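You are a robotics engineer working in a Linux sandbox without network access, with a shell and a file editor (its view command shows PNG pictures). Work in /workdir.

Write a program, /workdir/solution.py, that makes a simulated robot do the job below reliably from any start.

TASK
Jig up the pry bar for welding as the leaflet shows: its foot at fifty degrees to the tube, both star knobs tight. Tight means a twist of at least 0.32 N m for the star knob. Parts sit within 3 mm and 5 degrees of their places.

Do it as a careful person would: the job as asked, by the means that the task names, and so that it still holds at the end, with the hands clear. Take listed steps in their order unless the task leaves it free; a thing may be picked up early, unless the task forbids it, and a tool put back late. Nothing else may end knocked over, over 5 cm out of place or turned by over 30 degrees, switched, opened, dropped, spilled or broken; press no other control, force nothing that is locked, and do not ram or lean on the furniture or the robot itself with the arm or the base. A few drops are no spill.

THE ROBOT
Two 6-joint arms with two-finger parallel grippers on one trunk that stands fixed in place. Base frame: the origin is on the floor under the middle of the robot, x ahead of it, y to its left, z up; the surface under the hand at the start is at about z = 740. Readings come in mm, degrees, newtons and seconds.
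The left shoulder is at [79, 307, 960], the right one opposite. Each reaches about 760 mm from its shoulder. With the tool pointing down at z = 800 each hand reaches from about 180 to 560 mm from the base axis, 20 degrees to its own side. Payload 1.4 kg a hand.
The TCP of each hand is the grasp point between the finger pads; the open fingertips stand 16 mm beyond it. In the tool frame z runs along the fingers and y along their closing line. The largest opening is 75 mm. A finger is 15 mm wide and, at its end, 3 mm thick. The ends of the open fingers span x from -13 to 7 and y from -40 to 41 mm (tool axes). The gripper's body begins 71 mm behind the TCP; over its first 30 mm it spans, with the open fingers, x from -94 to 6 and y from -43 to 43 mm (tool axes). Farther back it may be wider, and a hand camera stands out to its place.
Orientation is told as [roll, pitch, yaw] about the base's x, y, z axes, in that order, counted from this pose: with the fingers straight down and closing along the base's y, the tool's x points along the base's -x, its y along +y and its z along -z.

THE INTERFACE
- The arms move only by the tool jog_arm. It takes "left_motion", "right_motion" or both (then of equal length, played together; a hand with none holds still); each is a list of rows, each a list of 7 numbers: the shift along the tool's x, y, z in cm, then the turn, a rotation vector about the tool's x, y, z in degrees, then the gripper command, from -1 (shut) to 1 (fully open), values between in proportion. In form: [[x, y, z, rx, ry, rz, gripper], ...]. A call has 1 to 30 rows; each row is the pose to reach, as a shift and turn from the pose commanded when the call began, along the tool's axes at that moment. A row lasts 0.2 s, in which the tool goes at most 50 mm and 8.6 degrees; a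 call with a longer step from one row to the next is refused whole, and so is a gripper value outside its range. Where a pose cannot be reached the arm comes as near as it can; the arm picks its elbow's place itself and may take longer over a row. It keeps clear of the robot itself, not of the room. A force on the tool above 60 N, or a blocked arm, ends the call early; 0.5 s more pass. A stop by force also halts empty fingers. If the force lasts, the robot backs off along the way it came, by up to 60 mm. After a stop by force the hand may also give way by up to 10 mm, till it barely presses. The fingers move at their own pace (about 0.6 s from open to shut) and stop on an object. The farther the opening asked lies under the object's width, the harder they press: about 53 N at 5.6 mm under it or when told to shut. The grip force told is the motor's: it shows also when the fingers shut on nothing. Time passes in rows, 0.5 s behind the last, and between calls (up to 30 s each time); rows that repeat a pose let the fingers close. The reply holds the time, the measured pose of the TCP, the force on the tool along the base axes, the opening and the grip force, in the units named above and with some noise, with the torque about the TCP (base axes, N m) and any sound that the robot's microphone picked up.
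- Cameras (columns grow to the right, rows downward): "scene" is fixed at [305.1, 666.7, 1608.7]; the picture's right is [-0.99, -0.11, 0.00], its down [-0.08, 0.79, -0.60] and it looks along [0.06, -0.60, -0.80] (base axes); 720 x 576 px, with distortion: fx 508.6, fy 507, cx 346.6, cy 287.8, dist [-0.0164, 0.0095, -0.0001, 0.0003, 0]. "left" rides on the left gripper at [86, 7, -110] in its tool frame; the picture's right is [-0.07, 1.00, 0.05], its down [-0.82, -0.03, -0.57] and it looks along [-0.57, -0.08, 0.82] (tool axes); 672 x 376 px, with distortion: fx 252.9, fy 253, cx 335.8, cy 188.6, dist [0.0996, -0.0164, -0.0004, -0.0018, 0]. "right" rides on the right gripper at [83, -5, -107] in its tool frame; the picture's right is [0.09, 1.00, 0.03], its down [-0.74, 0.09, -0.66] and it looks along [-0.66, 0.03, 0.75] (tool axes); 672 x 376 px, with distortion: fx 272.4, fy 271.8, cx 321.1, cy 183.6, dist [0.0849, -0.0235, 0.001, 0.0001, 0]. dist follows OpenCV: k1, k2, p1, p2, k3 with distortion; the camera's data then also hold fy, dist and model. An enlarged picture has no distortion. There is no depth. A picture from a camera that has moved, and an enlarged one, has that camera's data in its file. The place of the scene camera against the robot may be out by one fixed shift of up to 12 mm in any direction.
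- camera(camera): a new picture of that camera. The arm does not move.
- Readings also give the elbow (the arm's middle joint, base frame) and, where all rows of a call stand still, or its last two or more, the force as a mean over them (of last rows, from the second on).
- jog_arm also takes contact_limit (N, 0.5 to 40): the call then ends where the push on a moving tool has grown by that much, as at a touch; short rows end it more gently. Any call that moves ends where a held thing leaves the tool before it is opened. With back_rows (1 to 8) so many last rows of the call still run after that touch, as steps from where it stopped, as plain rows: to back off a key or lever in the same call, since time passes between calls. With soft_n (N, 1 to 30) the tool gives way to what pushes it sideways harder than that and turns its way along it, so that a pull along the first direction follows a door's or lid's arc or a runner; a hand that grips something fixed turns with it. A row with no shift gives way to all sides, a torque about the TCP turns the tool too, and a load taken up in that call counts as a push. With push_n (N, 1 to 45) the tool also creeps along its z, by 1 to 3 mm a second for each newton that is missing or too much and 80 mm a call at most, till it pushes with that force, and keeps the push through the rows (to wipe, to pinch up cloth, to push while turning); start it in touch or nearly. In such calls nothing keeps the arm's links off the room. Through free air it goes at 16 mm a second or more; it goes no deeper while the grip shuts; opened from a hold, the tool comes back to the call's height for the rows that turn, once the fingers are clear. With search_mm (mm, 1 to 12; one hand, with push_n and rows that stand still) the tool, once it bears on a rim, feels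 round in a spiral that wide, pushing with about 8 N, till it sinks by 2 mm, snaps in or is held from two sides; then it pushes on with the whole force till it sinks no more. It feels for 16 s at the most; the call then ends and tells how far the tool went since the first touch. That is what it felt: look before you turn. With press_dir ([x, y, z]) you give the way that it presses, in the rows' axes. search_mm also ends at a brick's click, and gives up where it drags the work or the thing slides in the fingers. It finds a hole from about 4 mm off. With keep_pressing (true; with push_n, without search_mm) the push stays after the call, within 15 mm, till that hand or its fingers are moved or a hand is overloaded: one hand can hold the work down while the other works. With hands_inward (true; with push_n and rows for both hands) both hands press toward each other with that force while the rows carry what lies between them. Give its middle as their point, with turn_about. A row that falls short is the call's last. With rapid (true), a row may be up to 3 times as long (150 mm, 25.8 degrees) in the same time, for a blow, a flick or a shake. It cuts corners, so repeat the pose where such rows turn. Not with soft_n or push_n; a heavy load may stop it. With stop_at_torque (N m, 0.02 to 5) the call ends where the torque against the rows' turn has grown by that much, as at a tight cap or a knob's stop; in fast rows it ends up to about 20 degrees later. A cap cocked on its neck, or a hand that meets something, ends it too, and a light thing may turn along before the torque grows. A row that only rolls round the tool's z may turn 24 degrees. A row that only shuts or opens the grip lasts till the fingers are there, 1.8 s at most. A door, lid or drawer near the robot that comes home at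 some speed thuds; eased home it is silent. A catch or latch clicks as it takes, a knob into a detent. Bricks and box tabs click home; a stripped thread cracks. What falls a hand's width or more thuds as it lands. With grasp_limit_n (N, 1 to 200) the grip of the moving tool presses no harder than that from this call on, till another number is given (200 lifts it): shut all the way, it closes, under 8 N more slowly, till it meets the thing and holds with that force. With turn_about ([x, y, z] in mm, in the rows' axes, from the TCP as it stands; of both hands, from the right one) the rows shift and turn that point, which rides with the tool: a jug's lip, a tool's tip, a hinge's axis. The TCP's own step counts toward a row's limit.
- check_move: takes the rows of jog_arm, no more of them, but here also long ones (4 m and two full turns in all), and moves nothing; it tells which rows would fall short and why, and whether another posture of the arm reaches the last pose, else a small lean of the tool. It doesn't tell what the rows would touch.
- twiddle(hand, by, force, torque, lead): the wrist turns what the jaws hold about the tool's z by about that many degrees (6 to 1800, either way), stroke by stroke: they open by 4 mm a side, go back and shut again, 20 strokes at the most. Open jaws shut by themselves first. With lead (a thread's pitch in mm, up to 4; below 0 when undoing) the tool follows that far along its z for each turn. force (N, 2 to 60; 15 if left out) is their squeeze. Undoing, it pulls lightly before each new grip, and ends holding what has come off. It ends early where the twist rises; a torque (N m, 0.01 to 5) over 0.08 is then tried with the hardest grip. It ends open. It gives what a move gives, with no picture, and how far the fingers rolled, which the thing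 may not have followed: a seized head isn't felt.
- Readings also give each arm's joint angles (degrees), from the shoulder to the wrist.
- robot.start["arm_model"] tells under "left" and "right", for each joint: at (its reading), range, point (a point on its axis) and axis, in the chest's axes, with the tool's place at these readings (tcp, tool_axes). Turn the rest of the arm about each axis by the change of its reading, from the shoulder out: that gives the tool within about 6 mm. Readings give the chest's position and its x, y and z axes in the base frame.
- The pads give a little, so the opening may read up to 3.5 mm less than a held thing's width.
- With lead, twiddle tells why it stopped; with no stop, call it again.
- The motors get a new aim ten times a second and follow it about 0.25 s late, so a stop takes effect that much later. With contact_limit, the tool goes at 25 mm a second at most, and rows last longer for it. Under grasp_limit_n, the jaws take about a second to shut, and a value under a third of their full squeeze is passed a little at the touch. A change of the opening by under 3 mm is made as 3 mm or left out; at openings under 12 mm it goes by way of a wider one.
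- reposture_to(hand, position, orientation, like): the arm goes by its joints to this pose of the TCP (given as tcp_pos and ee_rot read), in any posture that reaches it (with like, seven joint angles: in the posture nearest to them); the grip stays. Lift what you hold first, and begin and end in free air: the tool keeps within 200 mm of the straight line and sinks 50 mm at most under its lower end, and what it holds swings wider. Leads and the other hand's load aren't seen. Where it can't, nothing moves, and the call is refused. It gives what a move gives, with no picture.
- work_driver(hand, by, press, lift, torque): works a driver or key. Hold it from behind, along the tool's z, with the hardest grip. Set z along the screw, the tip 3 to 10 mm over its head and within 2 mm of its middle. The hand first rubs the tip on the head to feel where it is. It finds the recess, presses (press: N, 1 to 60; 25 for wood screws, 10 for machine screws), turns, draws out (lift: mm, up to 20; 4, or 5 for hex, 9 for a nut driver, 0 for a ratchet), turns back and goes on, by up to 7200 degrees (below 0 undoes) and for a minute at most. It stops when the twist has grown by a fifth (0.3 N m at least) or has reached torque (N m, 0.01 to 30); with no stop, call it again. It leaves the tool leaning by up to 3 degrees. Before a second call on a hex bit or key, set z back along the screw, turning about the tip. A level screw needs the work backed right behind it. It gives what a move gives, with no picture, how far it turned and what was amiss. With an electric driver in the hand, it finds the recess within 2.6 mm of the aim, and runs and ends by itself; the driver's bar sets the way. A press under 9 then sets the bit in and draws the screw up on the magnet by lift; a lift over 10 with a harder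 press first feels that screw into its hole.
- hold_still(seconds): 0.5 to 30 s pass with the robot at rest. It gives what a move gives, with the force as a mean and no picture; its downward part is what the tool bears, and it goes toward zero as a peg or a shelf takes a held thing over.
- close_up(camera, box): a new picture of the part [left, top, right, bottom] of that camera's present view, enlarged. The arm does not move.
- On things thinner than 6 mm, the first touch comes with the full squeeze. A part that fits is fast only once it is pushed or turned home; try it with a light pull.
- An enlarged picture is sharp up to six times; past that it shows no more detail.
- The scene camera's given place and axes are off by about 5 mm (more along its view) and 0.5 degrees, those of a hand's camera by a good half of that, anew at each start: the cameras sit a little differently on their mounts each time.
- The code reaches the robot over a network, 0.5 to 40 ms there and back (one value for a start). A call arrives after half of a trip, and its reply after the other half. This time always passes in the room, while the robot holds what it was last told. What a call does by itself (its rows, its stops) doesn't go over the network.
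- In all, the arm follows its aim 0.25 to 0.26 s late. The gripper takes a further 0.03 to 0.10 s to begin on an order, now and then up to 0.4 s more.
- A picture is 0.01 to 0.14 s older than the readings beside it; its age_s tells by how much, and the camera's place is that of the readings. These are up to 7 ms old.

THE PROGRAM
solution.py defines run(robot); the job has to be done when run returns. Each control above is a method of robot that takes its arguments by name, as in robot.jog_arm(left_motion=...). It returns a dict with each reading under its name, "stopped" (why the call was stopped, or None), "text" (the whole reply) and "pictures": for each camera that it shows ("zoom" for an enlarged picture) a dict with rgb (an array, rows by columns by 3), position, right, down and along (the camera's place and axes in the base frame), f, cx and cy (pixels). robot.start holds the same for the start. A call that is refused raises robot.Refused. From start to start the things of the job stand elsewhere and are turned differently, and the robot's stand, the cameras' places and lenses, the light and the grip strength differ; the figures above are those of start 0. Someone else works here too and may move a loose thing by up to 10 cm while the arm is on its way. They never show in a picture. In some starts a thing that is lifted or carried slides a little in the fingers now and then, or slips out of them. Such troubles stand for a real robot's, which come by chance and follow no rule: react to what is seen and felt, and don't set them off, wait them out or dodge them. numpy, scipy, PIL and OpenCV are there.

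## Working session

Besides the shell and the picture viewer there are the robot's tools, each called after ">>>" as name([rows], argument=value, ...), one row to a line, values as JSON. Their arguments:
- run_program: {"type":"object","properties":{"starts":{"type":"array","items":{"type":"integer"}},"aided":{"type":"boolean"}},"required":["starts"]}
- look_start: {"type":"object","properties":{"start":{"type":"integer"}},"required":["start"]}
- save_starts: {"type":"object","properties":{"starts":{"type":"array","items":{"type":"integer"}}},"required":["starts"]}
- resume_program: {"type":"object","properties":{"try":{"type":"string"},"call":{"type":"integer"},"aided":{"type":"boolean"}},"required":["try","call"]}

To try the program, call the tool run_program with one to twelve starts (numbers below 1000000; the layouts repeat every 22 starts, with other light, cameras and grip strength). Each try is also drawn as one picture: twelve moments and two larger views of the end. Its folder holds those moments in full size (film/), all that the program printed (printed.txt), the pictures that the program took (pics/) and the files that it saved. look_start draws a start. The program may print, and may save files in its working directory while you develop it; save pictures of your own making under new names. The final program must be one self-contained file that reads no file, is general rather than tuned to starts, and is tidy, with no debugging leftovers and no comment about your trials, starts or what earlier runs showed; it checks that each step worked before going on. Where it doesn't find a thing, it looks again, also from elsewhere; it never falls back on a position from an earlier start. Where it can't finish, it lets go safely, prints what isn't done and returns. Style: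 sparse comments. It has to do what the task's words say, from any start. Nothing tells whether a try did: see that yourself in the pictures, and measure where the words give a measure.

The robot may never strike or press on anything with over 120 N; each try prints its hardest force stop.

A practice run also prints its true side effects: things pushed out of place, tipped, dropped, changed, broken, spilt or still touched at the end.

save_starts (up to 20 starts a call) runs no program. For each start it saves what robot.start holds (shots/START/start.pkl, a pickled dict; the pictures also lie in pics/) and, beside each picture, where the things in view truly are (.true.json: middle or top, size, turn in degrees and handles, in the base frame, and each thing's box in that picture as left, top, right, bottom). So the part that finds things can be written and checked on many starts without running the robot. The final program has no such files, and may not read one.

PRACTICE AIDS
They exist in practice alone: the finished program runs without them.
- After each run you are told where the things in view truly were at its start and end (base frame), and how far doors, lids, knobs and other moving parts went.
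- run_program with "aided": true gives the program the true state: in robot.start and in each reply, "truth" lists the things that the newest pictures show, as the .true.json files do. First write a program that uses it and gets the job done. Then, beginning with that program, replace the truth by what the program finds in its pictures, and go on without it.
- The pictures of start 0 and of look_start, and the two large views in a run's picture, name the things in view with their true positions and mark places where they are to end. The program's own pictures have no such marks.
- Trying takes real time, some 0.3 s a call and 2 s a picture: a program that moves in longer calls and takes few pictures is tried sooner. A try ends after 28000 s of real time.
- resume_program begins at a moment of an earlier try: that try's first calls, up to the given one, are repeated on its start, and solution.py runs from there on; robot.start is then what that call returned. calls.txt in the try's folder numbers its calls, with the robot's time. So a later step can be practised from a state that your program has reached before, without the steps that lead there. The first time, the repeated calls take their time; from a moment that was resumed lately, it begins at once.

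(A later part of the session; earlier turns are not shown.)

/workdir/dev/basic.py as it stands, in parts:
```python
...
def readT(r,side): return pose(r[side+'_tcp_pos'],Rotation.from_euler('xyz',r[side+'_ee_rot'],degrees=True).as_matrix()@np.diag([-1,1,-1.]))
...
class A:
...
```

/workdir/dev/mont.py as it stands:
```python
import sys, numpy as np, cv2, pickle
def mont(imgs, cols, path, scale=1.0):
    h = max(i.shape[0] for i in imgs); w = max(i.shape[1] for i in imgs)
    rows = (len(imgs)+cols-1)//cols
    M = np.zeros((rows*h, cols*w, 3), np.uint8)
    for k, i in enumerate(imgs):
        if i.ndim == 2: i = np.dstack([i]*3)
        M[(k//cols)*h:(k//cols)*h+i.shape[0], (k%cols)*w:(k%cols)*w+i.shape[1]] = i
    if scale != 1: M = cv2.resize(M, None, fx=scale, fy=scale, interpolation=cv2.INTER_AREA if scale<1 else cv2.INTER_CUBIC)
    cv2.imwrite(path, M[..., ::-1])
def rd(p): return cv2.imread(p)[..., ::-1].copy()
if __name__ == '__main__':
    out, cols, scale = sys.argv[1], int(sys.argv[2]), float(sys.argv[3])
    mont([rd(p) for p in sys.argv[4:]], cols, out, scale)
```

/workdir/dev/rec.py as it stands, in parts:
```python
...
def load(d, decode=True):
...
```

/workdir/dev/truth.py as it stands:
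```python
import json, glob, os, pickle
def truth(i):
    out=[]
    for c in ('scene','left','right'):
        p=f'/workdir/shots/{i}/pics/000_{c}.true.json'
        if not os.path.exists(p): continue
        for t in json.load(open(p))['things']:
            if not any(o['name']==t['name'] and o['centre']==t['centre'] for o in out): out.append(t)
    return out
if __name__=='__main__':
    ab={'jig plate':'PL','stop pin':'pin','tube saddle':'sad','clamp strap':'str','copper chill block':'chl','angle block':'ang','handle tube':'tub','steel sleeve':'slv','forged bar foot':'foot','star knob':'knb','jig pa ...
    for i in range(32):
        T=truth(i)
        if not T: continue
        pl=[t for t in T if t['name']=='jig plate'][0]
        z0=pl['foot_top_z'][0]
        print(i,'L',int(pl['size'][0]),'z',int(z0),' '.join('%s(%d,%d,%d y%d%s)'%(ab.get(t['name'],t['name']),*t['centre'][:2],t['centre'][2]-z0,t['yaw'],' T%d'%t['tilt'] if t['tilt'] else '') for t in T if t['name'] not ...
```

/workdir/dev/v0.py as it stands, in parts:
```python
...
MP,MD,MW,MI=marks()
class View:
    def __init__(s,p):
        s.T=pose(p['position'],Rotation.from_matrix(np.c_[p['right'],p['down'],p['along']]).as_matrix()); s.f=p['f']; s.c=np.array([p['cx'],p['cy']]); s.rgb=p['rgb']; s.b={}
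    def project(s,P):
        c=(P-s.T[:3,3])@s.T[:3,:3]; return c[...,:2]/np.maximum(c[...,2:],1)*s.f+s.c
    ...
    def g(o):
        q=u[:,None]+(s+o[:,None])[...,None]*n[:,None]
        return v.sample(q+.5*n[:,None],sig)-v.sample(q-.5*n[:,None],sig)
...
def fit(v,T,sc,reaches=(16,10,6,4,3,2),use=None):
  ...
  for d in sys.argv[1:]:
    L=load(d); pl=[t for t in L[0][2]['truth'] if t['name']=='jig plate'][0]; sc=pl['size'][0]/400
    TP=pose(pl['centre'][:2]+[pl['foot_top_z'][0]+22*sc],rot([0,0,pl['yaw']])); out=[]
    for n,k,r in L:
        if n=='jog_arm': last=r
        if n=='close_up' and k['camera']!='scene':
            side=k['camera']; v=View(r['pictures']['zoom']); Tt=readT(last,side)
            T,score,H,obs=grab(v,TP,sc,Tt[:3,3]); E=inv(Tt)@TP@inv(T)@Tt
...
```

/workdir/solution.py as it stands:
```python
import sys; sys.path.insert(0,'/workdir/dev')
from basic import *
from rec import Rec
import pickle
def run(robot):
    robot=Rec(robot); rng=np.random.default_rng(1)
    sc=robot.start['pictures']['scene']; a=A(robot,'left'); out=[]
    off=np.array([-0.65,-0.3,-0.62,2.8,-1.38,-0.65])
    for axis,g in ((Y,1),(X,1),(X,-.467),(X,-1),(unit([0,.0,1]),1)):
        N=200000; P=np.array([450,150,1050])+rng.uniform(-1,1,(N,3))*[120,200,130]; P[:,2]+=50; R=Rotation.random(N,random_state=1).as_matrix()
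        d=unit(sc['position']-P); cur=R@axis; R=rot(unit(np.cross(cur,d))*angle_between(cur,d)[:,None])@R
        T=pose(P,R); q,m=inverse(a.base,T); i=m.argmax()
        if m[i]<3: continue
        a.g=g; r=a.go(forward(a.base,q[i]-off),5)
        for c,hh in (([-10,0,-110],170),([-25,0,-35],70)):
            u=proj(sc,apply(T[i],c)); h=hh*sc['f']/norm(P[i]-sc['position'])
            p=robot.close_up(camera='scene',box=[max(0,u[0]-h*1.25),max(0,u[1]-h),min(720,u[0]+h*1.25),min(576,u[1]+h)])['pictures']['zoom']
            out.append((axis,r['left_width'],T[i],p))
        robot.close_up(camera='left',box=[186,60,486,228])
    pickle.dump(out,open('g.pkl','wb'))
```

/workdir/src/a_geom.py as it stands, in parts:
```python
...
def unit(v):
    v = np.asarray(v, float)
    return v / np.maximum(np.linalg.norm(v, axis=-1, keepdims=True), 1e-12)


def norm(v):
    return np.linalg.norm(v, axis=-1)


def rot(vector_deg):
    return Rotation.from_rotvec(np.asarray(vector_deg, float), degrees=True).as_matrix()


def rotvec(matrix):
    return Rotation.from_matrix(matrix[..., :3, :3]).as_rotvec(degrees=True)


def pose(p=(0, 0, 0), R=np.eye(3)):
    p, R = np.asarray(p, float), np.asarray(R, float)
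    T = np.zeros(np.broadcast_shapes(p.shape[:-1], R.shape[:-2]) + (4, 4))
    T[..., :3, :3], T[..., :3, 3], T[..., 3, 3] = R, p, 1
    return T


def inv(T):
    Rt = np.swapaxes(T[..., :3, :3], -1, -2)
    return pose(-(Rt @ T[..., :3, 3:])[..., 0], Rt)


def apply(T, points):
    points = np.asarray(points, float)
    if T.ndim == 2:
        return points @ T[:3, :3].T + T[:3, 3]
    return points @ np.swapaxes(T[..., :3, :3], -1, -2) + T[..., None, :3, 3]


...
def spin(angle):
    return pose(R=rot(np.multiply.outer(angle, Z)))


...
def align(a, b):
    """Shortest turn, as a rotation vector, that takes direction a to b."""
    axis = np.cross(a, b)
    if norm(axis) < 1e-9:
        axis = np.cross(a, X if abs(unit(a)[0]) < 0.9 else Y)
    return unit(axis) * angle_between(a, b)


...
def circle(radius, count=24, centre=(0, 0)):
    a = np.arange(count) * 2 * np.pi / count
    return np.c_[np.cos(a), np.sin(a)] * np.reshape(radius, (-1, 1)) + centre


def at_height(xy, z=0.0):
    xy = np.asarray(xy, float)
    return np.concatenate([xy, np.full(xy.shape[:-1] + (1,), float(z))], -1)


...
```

View /workdir/pics/m1.png

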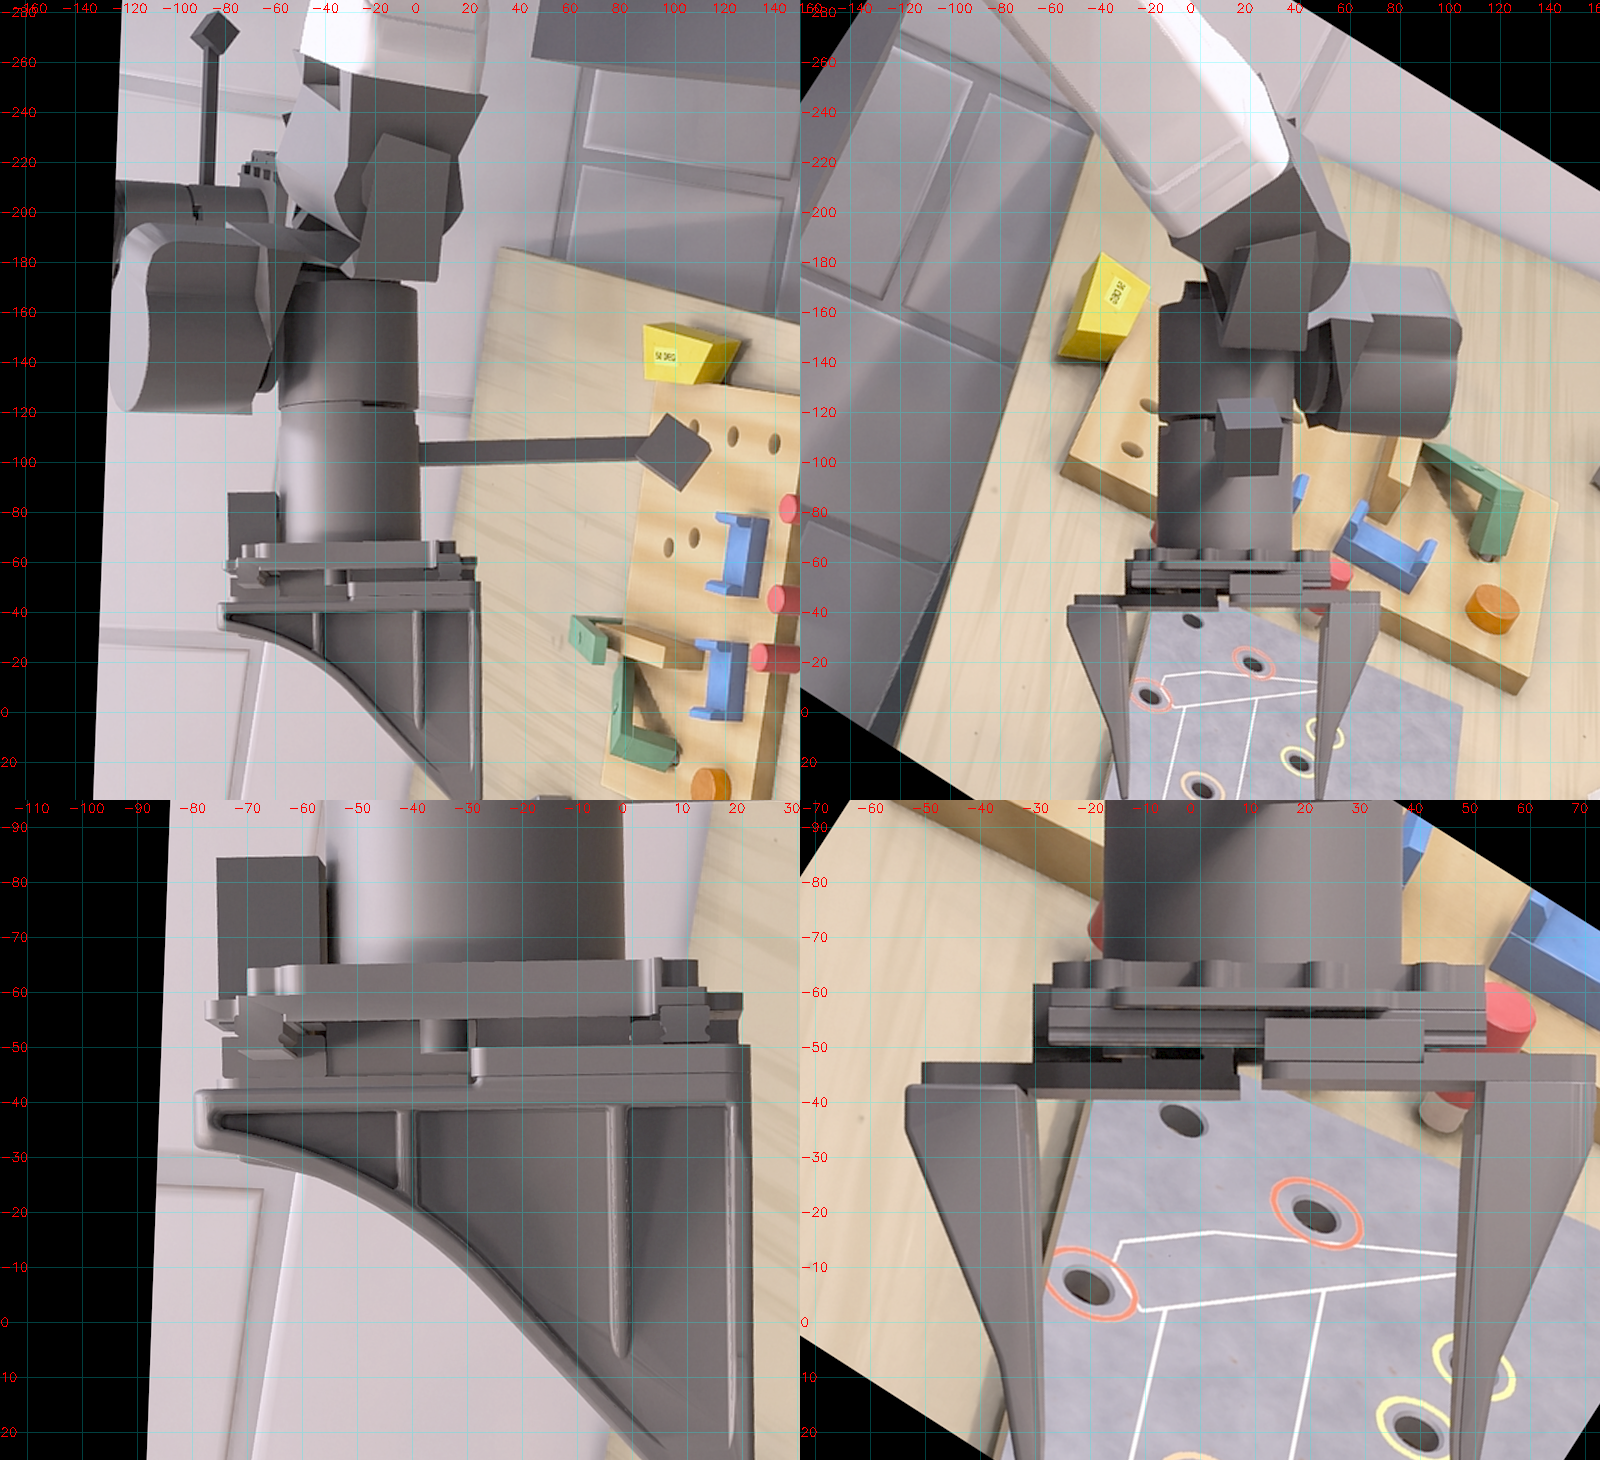

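```bash
cd /workdir && cat > dev/grip0.py <<'EOF'
from v0 import *
import pickle
O=pickle.load(open('runs/008_start9/g.pkl','rb')); ims=[]
for i in (1,5):
    axis,w,T,p=O[i]; v=View(p); a=X if axis[1] else Y
    k=6; n=720 if axis[1] else 600; m=660
    a0=-105 if axis[1] else -n/k/2; z0=-85
    A_,B_=np.meshgrid(a0+np.arange(n)/k,z0+np.arange(m)/k)
    P=A_[...,None]*a+B_[...,None]*Z+(axis*40 if axis[1] else 0)+[16,9.5,25]
    im=cv2.remap(v.rgb,v.project(apply(T,P)).astype(np.float32),None,cv2.INTER_CUBIC); im=(255*(im/255)**.6).astype(np.uint8); g=im.copy()
    st=10
    for t in range(-300,300,st):
        x=int((t-a0)*k); y=int((t-z0)*k); cv2.line(g,(x,0),(x,m),(0,255,255),1); cv2.line(g,(0,y),(n,y),(0,255,255),1)
    im=cv2.addWeighted(im,.75,g,.25,0)
    for t in range(-300,300,st):
        cv2.putText(im,str(t),(int((t-a0)*k)-14,12),0,.42,(255,0,0),1); cv2.putText(im,str(t),(0,int((t-z0)*k)+4),0,.42,(255,0,0),1)
    ims.append(im)
cv2.imwrite('pics/m1.png',np.hstack(ims)[...,::-1])
L=load('runs/008_start9')
mont([r['pictures']['zoom']['rgb'] for n,k,r in L if n=='close_up' and k['camera']=='left'][1:],3,'pics/m2.png',.75)
EOF
python3 dev/grip0.py
```

```text
(no output)
```

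View /workdir/pics/m1.png

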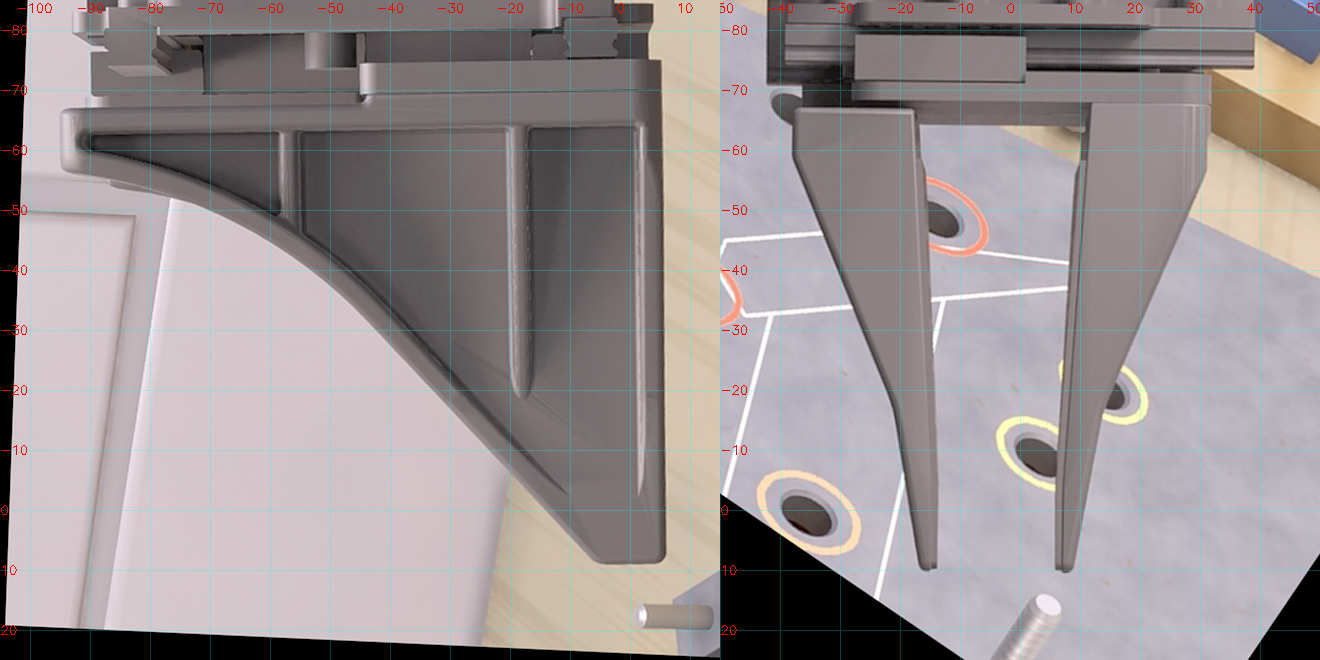

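View /workdir/pics/m2.png

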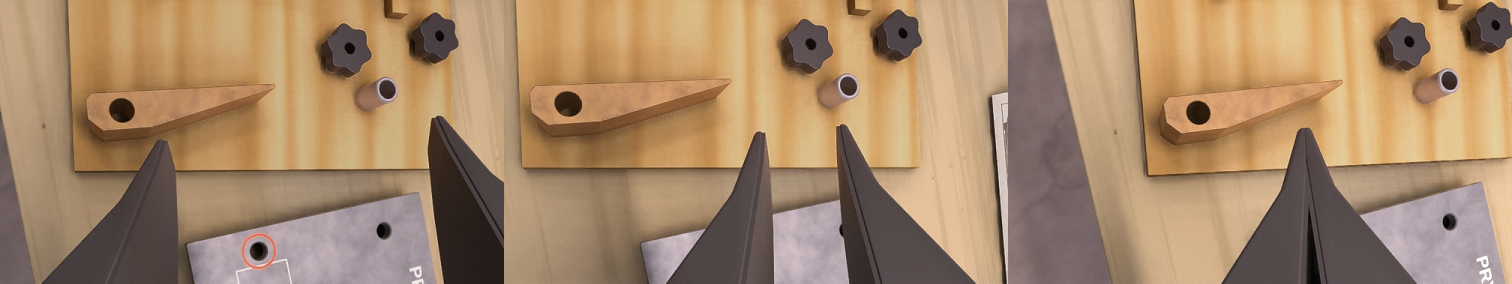

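```bash
cd /workdir
export OMP_NUM_THREADS=1; cat > dev/meas0.py <<'EOF'
from v0 import *
from truth import truth
from mont import rd
import collections
np.set_printoptions(precision=1,suppress=True,linewidth=200)
S=collections.defaultdict(list); Fz=collections.defaultdict(list)
for i in range(22):
    T=truth(i)
    if not T: continue
    pl=[t for t in T if t['name']=='jig plate'][0]; s=pl['size'][0]/400
    for t in T:
        S[t['name']].append(np.array(t['size'])/s)
        if not t['tilt'] and t['foot_top_z'][0]-pl['foot_top_z'][0]>2: Fz[t['name']].append((t['foot_top_z'][0]-pl['foot_top_z'][0])/s)
for k in S: print(k,len(S[k]),np.mean(S[k],0),np.std(S[k],0),np.median(Fz[k]).round(1) if Fz[k] else '')
o=rd('pics/ortho.png')[...,0].astype(float); w=o[70:110].min(0)>165
lab,n=ndimage.label(w); print('stems',[(round((s[0].start+s[0].stop-1)/8-205,1),(s[0].stop-s[0].start)/4) for s in ndimage.find_objects(lab)])
for x in (870,1025,1177):
    lab,n=ndimage.label(o[50:130,x]>170); print(x/4-205,[(round(105-(s[0].start+s[0].stop-1+100)/8,1),(s[0].stop-s[0].start)/4) for s in ndimage.find_objects(lab)])
L=load('runs/007_start13'); TR=[t for t in L[0][2]['truth'] if 'board' not in t['name']]; V=[View(r['pictures']['zoom']) for n,k,r in L if n=='close_up' and k['camera']=='scene']
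pl=TR[0]; sc=pl['size'][0]/400; z0=pl['foot_top_z'][0]; TP=pose(pl['centre'][:2]+[z0+24*sc],rot([0,0,pl['yaw']]))
T,score,H,_=fit(V[0],TP,sc,(24,16,10,6,4,3,2),use=(MW>0)+.02); print(score); E=TP@inv(T)
for v in V: v.T=E@v.T
def ortho(v,T,x0,x1,y0,y1,k,st):
    A_,B_=np.meshgrid(np.arange(x0,x1,1/k),np.arange(y1,y0,-1/k))
    im=cv2.remap(v.rgb,v.project(apply(T,np.stack([A_,B_,0*A_],-1)*sc)).astype(np.float32),None,cv2.INTER_CUBIC); g=im.copy()
    for t in range(-600,600,st):
        x=int((t-x0)*k); y=int((y1-t)*k); cv2.line(g,(x,0),(x,2000),(0,0,255),1); cv2.line(g,(0,y),(2000,y),(0,0,255),1)
    im=cv2.addWeighted(im,.8,g,.2,0)
    for t in range(-600,600,st*2):
        cv2.putText(im,str(t),(int((t-x0)*k)-12,12),0,.4,(255,0,0),1); cv2.putText(im,str(t),(0,int((y1-t)*k)+4),0,.4,(255,0,0),1)
    return im
ims=[]
for t,v in zip(TR,V):
    if t['name'] in('angle block','forged bar foot'): ims.append(ortho(v,pose(t['centre'][:2]+[t['foot_top_z'][1]],rot([0,0,t['yaw']])),-70,70,-28,28,5,5))
L=load('runs/006_start0'); TR=truth(0); pl=TR[0]; sc=pl['size'][0]/400; z0=740
import json
def pv(n): return View(dict({k:np.array(x) if isinstance(x,list) else x for k,x in json.load(open(f'runs/001_start0/pics/{n}.json')).items()},rgb=rd(f'runs/001_start0/pics/{n}.png')))
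TP=pose(pl['centre'][:2]+[z0+24*sc],rot([0,0,pl['yaw']]));T,score,H,_=fit(pv('007_zoom'),TP,sc,(30,24,16,10,6,4,3,2),use=(MW>0)+.02); print(score); E=TP@inv(T)
im2=[]
for n,c,yaw,h in (('008_zoom',[389,-302],-95,18),('009_zoom',[542,363],-104,14)):
    v=pv(n); v.T=E@v.T; im2.append(ortho(v,pose(c+[z0+h*sc],rot([0,0,yaw+90])),-175,175,-125,125,2,10))
cv2.imwrite('pics/m1.png',np.vstack([np.hstack(ims),np.hstack(im2)])[...,::-1])
import pickle
def ray(i,u):
    p=pickle.load(open(f'shots/{i}/start.pkl','rb'))['pictures']['scene']; return p['position'],unit(p['along']+p['right']*(u[0]-p['cx'])/p['f']+p['down']*(u[1]-p['cy'])/p['f'])
for i,u in ((0,(456,487)),(0,(632,501)),(0,(453,130)),(2,((1610-1296)/.9,343/.9)),(2,((1686-1296)/.9,400/.9))):
    o,d=ray(i,u); print(i,[o+d*(z-o[2])/d[2] for z in (880,893)])
EOF
python3 dev/meas0.py
```

```text
jig plate 21 [400.  200.1  84.1] [0.  0.3 0.3] 
stop pin 61 [20. 20. 45.] [0.3 0.3 0.3] 5.2
tube saddle 42 [28. 56. 40.] [0.2 0.2 0.3] 6.0
clamp strap 42 [21.9 98.  52. ] [0.3 0.3 0.3] 10.7
copper chill block 20 [32.1 32.1 27. ] [0.2 0.2 0.2] 6.0
angle block 21 [90.3 41.1 38. ] [0.3 0.3 0.3] 5.9
handle tube 21 [296.8  40.   20. ] [0.3 0.3 0.3] 25.0
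steel sleeve 21 [20.  20.  34.1] [0.3 0.3 0.3] 12.4
forged bar foot 21 [126.1  23.9  44.1] [0.3 0.2 0.3] 12.4
star knob 42 [38.  38.  20.9] [0.3 0.3 0.3] 12.4
jig parts board 12 [210.2 320.   53.1] [0.4 0.4 0.2] 
bar parts board 10 [220.1 332.3  25. ] [11.8 22.3  1.2] 
stems [(-138.5, 2.25), (-127.5, 2.25), (-121.5, 0.25), (-101.8, 2.25), (-95.4, 0.5), (-78.8, 2.25), (-72.5, 0.25), (-58.9, 1.0), (-53.6, 2.0), (-14.2, 0.75), (-10.4, 1.0), (-1.1, 2.5), (10.5, 2.25), (22.0, 0.25), (47.1, 2.5), (61.6, 0.5), (69.2, 2.25), (75.9, 0.5), (84.4, 2.5)]
12.5 [(87.5, 1.75), (82.9, 1.5), (78.1, 1.5)]
51.25 [(87.4, 2.0), (83.0, 1.75), (78.1, 2.0)]
89.25 [(78.1, 1.5)]
285.44562036395075
284.75714388012887
0 [array([176.2, 445.8, 880. ]), array([178.5, 449.7, 893. ])]
0 [array([-62.2, 438.9, 880. ]), array([-55.6, 442.9, 893. ])]
0 [array([ 164.5, -372.4,  880. ]), array([ 167.1, -353.8,  893. ])]
2 [array([141.8, 450.6, 880. ]), array([131.8, 459.8, 893. ])]
2 [array([-76.2, 455.6, 880. ]), array([-83.5, 464.7, 893. ])]
```

View /workdir/pics/m1.png

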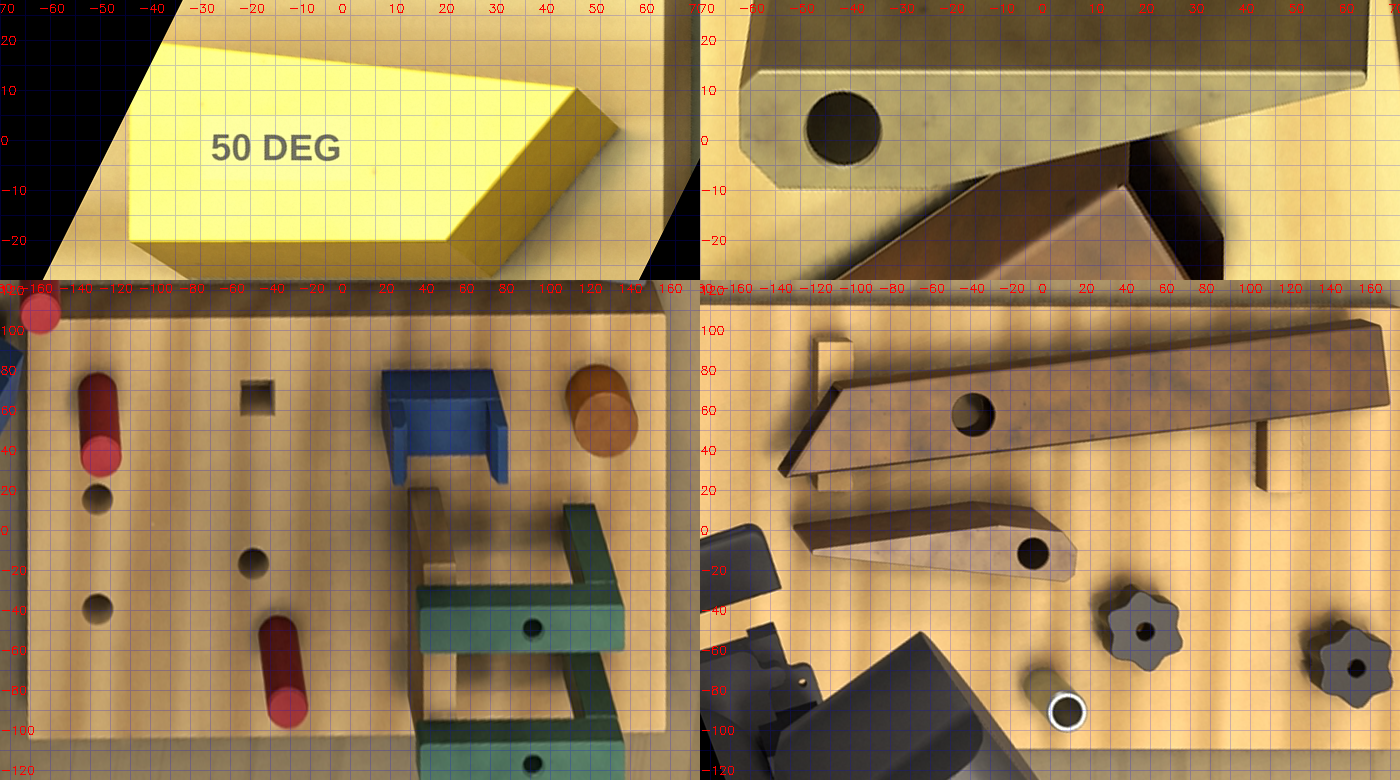

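```bash
cd /workdir && python3 - <<'EOF'
import sys; sys.path.insert(0,'dev')
from truth import truth
import numpy as np
for i in range(32):
    T=truth(i)
    if not T: continue
    pl=[t for t in T if t['name']=='jig plate'][0]; s=pl['size'][0]/400
    for t in T:
        if t['name'].startswith('bar'): print(i,t['size'],(np.array(t['size'])/s).round(),end='; ')
from rec import load
seen={}
for n,k,r in load('runs/006_start9',False):
    for t in r.get('truth',[]): seen[t['name']]=t
for k,t in seen.items():
    if k not in ('stop pin','tube saddle','clamp strap','star knob','angle block','handle tube','steel sleeve'): print(k,t['centre'],t['size'],t['yaw'],t['tilt'],t['foot_top_z'],[x for x in t if x not in('name','centre','size','yaw','tilt','foot_top_z')])
EOF
```

```text
1 [206.0, 300.0, 25.0] [207. 302.  25.]; 2 [213.0, 327.0, 23.0] [221. 339.  24.]; 3 [227.0, 302.0, 22.0] [235. 312.  23.]; 5 [224.0, 326.0, 24.0] [242. 351.  26.]; 6 [209.0, 313.0, 25.0] [217. 324.  26.]; 7 [199.0, 345.0, 22.0] [213. 370.  24.]; 9 [209.0, 309.0, 25.0] [217. 320.  26.]; 10 [214.0, 301.0, 24.0] [221. 310.  25.]; 11 [200.0, 328.0, 25.0] [201. 329.  25.]; 17 [213.0, 339.0, 25.0] [230. 365.  27.]; 22 [207.0, 333.0, 26.0] [221. 355.  28.]; 23 [206.0, 300.0, 25.0] [207. 302.  25.]; 24 [213.0, 327.0, 23.0] [221. 339.  24.]; 27 [224.0, 326.0, 24.0] [242. 351.  26.]; 28 [209.0, 313.0, 25.0] [217. 324.  26.]; 29 [199.0, 345.0, 22.0] [213. 370.  24.]; jig plate [517.0, 119.0, 771.0] [386.0, 193.0, 81.0] -89.0 0 [730.0, 811.0] []
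copper chill block [633.0, -178.0, 749.0] [31.0, 31.0, 26.0] -72.0 0 [736.0, 762.0] []
forged bar foot [429.0, 397.0, 764.0] [122.0, 23.0, 42.0] -3.0 0 [743.0, 785.0] []
bar parts board [522.0, 452.0, 743.0] [209.0, 309.0, 25.0] -98.0 0 [730.0, 755.0] []
jig parts board [518.0, -251.0, 756.0] [203.0, 309.0, 51.0] -85.0 0 [730.0, 781.0] []
leaflet [835.0, 147.0, 872.0] [449.0, 206.0, 283.0] -96.0 0 [730.0, 1014.0] []
```

```bash
cd /workdir
cat > src/b_shapes.py <<'EOF'


# ------------------------------------------------------------------ shapes

class Body:
    """A union of convex solids, each given as its corners and its face planes."""

    def __init__(self, solids=()):
        self.solids = list(solids)
        self.low = np.array([c.min(0) for c, _ in self.solids]).reshape(-1, 3)
        self.high = np.array([c.max(0) for c, _ in self.solids]).reshape(-1, 3)

    @staticmethod
    def of(*clouds):
        hulls = [ConvexHull(cloud) for cloud in clouds]
        return Body((h.points[h.vertices], np.unique(h.equations.round(6), axis=0)) for h in hulls)

    def __add__(self, other):
        return Body(self.solids + other.solids)

    def moved(self, T):
        back = inv(T)
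        return Body((apply(T, corners), planes @ back) for corners, planes in self.solids)

    def between(self, a, b, radius):
        """The solids that come near the line from a to b."""
        line = a + np.linspace(0, 1, 60)[:, None, None] ** 2 * (b - a)
        near = norm(line - np.clip(line, self.low, self.high)).min(0) < radius
        return Body(s for s, keep in zip(self.solids, near) if keep)

    def distance(self, points, limit=40.0):
        """Distance of each point from the body, below zero inside it, told up to the limit."""
        flat = np.reshape(points, (-1, 3))
        result = np.full(len(flat), float(limit))
        if self.solids:
            close = np.flatnonzero(flat[:, 2] < self.high[:, 2].max() + limit)
            x, y, z = np.ascontiguousarray(flat[close].T)
            for (_, planes), low, high in zip(self.solids, self.low - limit, self.high + limit):
                i = np.flatnonzero((y > low[1]) & (y < high[1]))
                i = close[i[(x[i] > low[0]) & (x[i] < high[0]) & (z[i] > low[2]) & (z[i] < high[2])]]
                if len(i):
                    result[i] = np.minimum(result[i], (planes[:, :3] @ flat[i].T + planes[:, 3:]).max(0))
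        return result.reshape(np.shape(points)[:-1])

    def hides(self, points, eye, shrink=0.15):
        if not self.solids or not len(points):
            return np.zeros(len(points), bool)
        planes = np.concatenate([p for _, p in self.solids])
        first = np.cumsum([0] + [len(p) for _, p in self.solids[:-1]])
        a = planes[:, :3] @ points.T + planes[:, 3:] + shrink
        rate = a - (planes[:, :3] @ eye + planes[:, 3] + shrink)[:, None]
        t = a / np.where(np.abs(rate) < 1e-9, -1e-9, rate)
        enter = np.maximum.reduceat(np.where(rate > 1e-9, t, 0), first)
        leave = np.minimum.reduceat(np.where(rate > 1e-9, 1, t), first)
        return (np.maximum(enter, 0) < np.minimum(leave, 1)).any(0)


def prism(outline, z0, z1):
    return np.vstack([at_height(outline, z0), at_height(outline, z1)])


def box(xs, ys, zs):
    return np.array(list(itertools.product(xs, ys, zs)), float)


def lathe(profile, centre=(0, 0), count=28):
    return np.vstack([at_height(circle(r, count, centre), z) for r, z in profile])


def rod(a, b, radius):
    a, b = np.asarray(a, float), np.asarray(b, float)
    return apply(pose(a, rot(align(Z, b - a))), prism(circle(radius * 1.08, 8), 0, norm(b - a)))


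def along(path, step):
    """Points along a polyline, with the line's direction and the length that each stands for."""
    path, rows = np.asarray(path, float), []
    for a, b in zip(path, path[1:]):
        count = max(1, round(norm(b - a) / step))
        rows += [(a + (i + 0.5) / count * (b - a), unit(b - a), norm(b - a) / count) for i in range(count)]
    return [np.array(column) for column in zip(*rows)]


def loop(outline):
    return np.vstack([outline, outline[:1]])


class Shape:
    """A thing's solids, and the edges by which a camera knows it."""

    def __init__(self, painted, plain=(), holes=(), scale=1.0, step=2.5):
        painted, plain = [c * scale for c in painted], [c * scale for c in plain]
        self.paint = Body.of(*painted)
        self.body = self.paint + Body.of(*plain)
        self.corners = np.vstack([c for c, _ in self.body.solids])
        self.centre = (self.paint.low.min(0) + self.paint.high.max(0)) / 2
        self.radius = norm(self.corners - self.centre).max()
        edges = []
        for k, cloud in enumerate(painted + plain):
            hull = ConvexHull(cloud)
            normals = hull.equations[:, :3]
            for (i, corner), j in np.ndenumerate(hull.neighbors):
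                if i < j and normals[i] @ normals[j] < 0.9999:
                    ends = cloud[np.delete(hull.simplices[i], corner)]
                    edges += [(*row, normals[i], normals[j], k < len(painted)) for row in zip(*along(ends, step))]
        P, D, _, N, _, _ = (np.array(column) for column in zip(*edges))
        probes = circle(0.2, 144)[1::2] @ np.stack([N, np.cross(D, N)], 1) + P[:, None]
        buried = (self.body.distance(probes, 1) < 0).sum(1)
        edges = [e for e, count in zip(edges, buried) if count not in (36, 72)]
        for outline, z, facing in holes:
            rim = loop(at_height(outline, z) * scale)
            edges += [(*row, facing * Z, facing * Z, True) for row in zip(*along(rim, step))]
        self.points, self.tangents, self.lengths, self.left, self.right, self.tinted = (
            np.array(column) for column in zip(*edges))
        fold = (self.left * self.right).sum(1)
        self.rounded = (fold > 0.9) & (fold < 0.9999)

    def visible(self, eye):
        """The edge points seen from the eye, and for those on the outline the outward direction."""
        ray = eye - self.points
        left, right = (self.left * ray).sum(1) > 0, (self.right * ray).sum(1) > 0
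        i = np.flatnonzero((left != right) | (left & ~self.rounded))
        i = i[~self.body.hides(self.points[i], eye)]
        outward = unit(np.cross(self.tangents[i], ray[i]))
        outward *= np.sign((outward * (self.left[i] + self.right[i])).sum(1, keepdims=True))
        outline = left[i] != right[i]
        beyond = self.points[i] + outward - unit(ray[i]) * 2 * self.radius
        outline[outline] = ~self.paint.hides(beyond[outline], eye)
        return i, outward * outline[:, None]


# The jig at its drawn size, in mm. The origin is the middle of the plate's top, the lettering at +y.
PLATE_TOP, STUD_TOP = 24.0, 60.0
PIN_HOLES = [(-182.8, -48), (87.7, -89.2), (154.45, -33.9)]
SADDLE_HOLES = [(-125, -48), (-35, -48)]
CHILL_HOLE = (30, -48)
BLOCK_HOLES = [(86, 4), (120, 16)]
SPARE_HOLES = [(-175, 60), (30, 60), (170, -75)]
HEEL_HOLES = [(-125, 30), (-35, 30)]
STUDS = [(-125, -6), (-35, -6)]
HOLES = at_height(PIN_HOLES + SADDLE_HOLES + [CHILL_HOLE] + BLOCK_HOLES + SPARE_HOLES + HEEL_HOLES)

SQUARE = np.array([(-1.0, -1), (1, -1), (1, 1), (-1, 1)])
BLOCK_OUTLINE = np.array([(-14, -18), (50.5, -18), (76.2, 12.6), (-14, 23)])
TUBE_OUTLINE = np.array([(-202, -20), (61.2, -20), (94.8, 20), (-202, 20)])
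FOOT_OUTLINE = np.array([(4.0, 0), (0, -4), (0, -16), (8, -24), (39, -24), (126, -2.5), (126, 0)])


def plate_marks():
    """Points, directions and widths of the lines painted on the plate."""
    rings = [(c, 12.2) for c in PIN_HOLES] + [(CHILL_HOLE, 11.7)] + [(c, 10.7) for c in BLOCK_HOLES]
    lines = [(loop(circle(r / np.cos(np.pi / 20), 20, c)), 2.0) for c, r in rings]
    lines += [([(121, -28), (-172, -28), (-172, -68), (88, -68)], 1.2), ([(87.7, -73), (166.7, 21.2)], 1.2),
              ([(168, 17.6), (129.6, -59.7), (109.8, -83.6), (100, -84.3)], 1.2)]
    lines += [([(x, 76.5), (x, 88)], 2.3) for x in (-138.4, -127.4, -101.7, -78.7, -53.6, -1.1, 10.5, 47, 84.3)]
    lines += [([(x, y), (x + 6, y)], 1.9) for x in (12.3, 48.8) for y in (77.6, 82.4, 86.9)]
    sampled = [along(at_height(path), 3.5) for path, _ in lines]
    P, D = np.vstack([s[0] for s in sampled]), np.vstack([s[1] for s in sampled])
    widths = np.concatenate([np.full(len(s[0]), width) for s, (_, width) in zip(sampled, lines)])
    on_plate = P[:, 1] > -98
    return P[on_plate], D[on_plate], widths[on_plate]


MARK_POINTS, MARK_TANGENTS, MARK_WIDTHS = plate_marks()


def plate_body(scale):
    studs = [prism(circle(4.2, 8, c), 0, STUD_TOP) * scale for c in STUDS]
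    return Body.of(box((-200, 200), (-100, 100), (-12, 0)) * scale, *studs)


def part_shapes(scale):
    def peg(radius, length, centre=(0, 0)):
        return lathe([(radius, 0), (radius, 1.2 - length), (radius - 1.2, -length)], centre, 20)

    wall = np.array([(x, y, z) for x in (-14, 14) for y, z in ((20.5, 0), (28, 0), (28, 28), (23.5, 28), (20.5, 23))])
    arc = np.radians(np.arange(-30, 31, 7.5))
    lobe = np.c_[np.cos(arc), np.sin(arc)] * (17.4 + 1.6 * np.cos(6 * arc))[:, None]
    star = [apply(spin(a), prism(np.vstack([lobe, -lobe]), 7, 21)) for a in (0, 60, 120)]
    return {
        "pin": Shape([lathe([(9.3, 0), (10, 0.7), (10, 31), (9, 32)])], [peg(6, 13)], scale=scale),
        "chill": Shape([prism(circle(16, 32), 0, 15)], [peg(6, 12)], scale=scale),
        "saddle": Shape([box((-14, 14), (-28, 28), (0, 15)), wall, wall * (1, -1, 1)],
                        [np.vstack([at_height(7 * SQUARE), at_height(6.3 * SQUARE, -12)])], scale=scale),
        "block": Shape([prism(BLOCK_OUTLINE, 0, 26)], [peg(6, 12), peg(6, 12, (34, 12))], scale=scale, step=3),
        "tube": Shape([prism(TUBE_OUTLINE, 0, 20)], holes=[(circle(10.8), 20, 1), (circle(10.8), 0, -1)],
                      scale=scale, step=4),
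        "sleeve": Shape([lathe([(9, 0), (10, 1), (10, 33), (9, 34)])],
                        holes=[(circle(7.2), 34, 1), (circle(7.2), 0, -1)], scale=scale),
        "foot": Shape([prism(FOOT_OUTLINE, 0, 44)],
                      holes=[(circle(7.5, 20, (21, -12)), 44, 1), (circle(7.5, 20, (21, -12)), 0, -1)],
                      scale=scale, step=3),
        "strap": Shape([box((-11, 11), (-54, 44), (35, 45)), box((-11, 11), (28, 44), (0, 45))],
                       [peg(4, 7, (0, 36))], [(circle(5, 16), 45, 1), (circle(5, 16), 35, -1)], scale, 3),
        "knob": Shape(star, [prism(circle(8, 20), 0, 7)], [(circle(4.5, 16), 21, 1), (circle(4.5, 16), 0, -1)], scale),
    }


def jig_board_shape(scale):
    bores = [circle(7.5, 12, c) for c in ((-123, 68), (-123, 13), (-123, -42), (-45, -19), (-33, -53))]
    return Shape([box((-160, 160), (-105, 105), (0, 18))], [box((34, 50), (-100, 19), (18, 53))],
                 [(bore, 18, 1) for bore in bores], scale, 6)


def bar_board_shape(stretch=1.0):
    rails = [box((x - 8, x + 8), (19, 93), (12, 24)) for x in (-108, 108)]
    return Shape([box((-160, 160), (-105, 105), (0, 12))], rails, scale=stretch, step=6)


# The hand in its tool frame; a finger's y counts from the face of its pad.
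FINGER_OUTLINE = np.array([(6, 16), (-5.5, 16), (-30, -11), (-57, -38), (-94, -50), (-94, -64), (6, -64)])


def finger_faces(z):
    return np.interp(z, (-64, -51, -11, 16), (4, 3, 0.7, 0)), np.interp(z, (-64, -51, -11, 16), (24, 24, 7.5, 3))


def finger_solid(*outline):
    return np.array([(x, y, z) for x, z in outline for y in finger_faces(z)])


FINGER = [finger_solid((6, 16), (-5.5, 16), (-30, -11), (6, -11)),
          finger_solid((6, -11), (-30, -11), (-70, -51), (6, -51)),
          finger_solid((6, -51), (-57, -39), (-94, -50), (-94, -64), (6, -64))]
FINGERS = [Body.of(*[cloud * (1, side, 1) for cloud in FINGER]) for side in (1, -1)]
PALM = Body.of(box((-94, 6), (-43, 43), (-86, -59)))
SHELF = Body.of(box((-80, 160), (-450, 450), (850, 893)), rod((0, 0, 0), (0, 0, 850), 90))
MAST = Body.of(rod((-20, 0, 893), (-20, 0, 1700), 28))


def jaws(width):
    return FINGERS[0].moved(pose(Y * width / 2)) + FINGERS[1].moved(pose(-Y * width / 2)) + PALM
EOF
cat > dev/lib.py <<'EOF'
import os; os.environ.setdefault('OMP_NUM_THREADS','1'); os.environ.setdefault('OPENBLAS_NUM_THREADS','1')
import sys,glob,pickle,time; sys.path.insert(0,'/workdir/dev')
for _f in sorted(glob.glob('/workdir/src/*.py')): exec(compile(open(_f).read(),_f,'exec'))
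from rec import load,rdir
from mont import mont,rd
from truth import truth
np.set_printoptions(precision=2,suppress=True,linewidth=200)
EOF
cat > dev/t1.py <<'EOF'
from lib import *
import v0
t=time.time(); S=part_shapes(1.0); print(time.time()-t,{k:len(s.points) for k,s in S.items()})
ims=[]
for i in (0,2,17,16):
    v=v0.View(pickle.load(open(f'shots/{i}/start.pkl','rb'))['pictures']['scene']); im=v.rgb.copy()
    for c,_ in (SHELF+MAST).solids: cv2.polylines(im,[cv2.convexHull(v.project(c).astype(np.int32))],True,(255,0,0))
    cv2.polylines(im,[cv2.convexHull(v.project(box((-80,160),(-450,450),(893,))).astype(np.int32))],True,(0,255,0))
    ims.append(im[:,300:])
mont(ims,4,'pics/m1.png',.85)
L=load('runs/006_start0',False)
from basic import readT
last=L[0][2]; p=last['pictures']['left']; f=lambda p,l:(lambda C:np.r_[C[:3,3],rotvec(C)])(inv(readT(l,'left'))@pose(p['position'],np.c_[p['right'],p['down'],p['along']]))
print(f(p,last)); A=[]
for n,k,r in L:
    if n=='jog_arm': last=r
    if n=='close_up' and k['camera']=='left': A.append(f(r['pictures']['zoom'],last))
print(np.mean(A,0),np.std(A,0))
EOF
python3 dev/t1.py
```

```text
0.13840532302856445 {'pin': 684, 'chill': 416, 'saddle': 358, 'block': 514, 'tube': 394, 'sleeve': 580, 'foot': 329, 'strap': 402, 'knob': 486}
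[  86.98    6.01 -111.28  -24.58  -30.71   89.98]
[  86.82    5.86 -111.39  -24.57  -30.67   90.06] [0.18 0.19 0.17 0.06 0.07 0.03]
```

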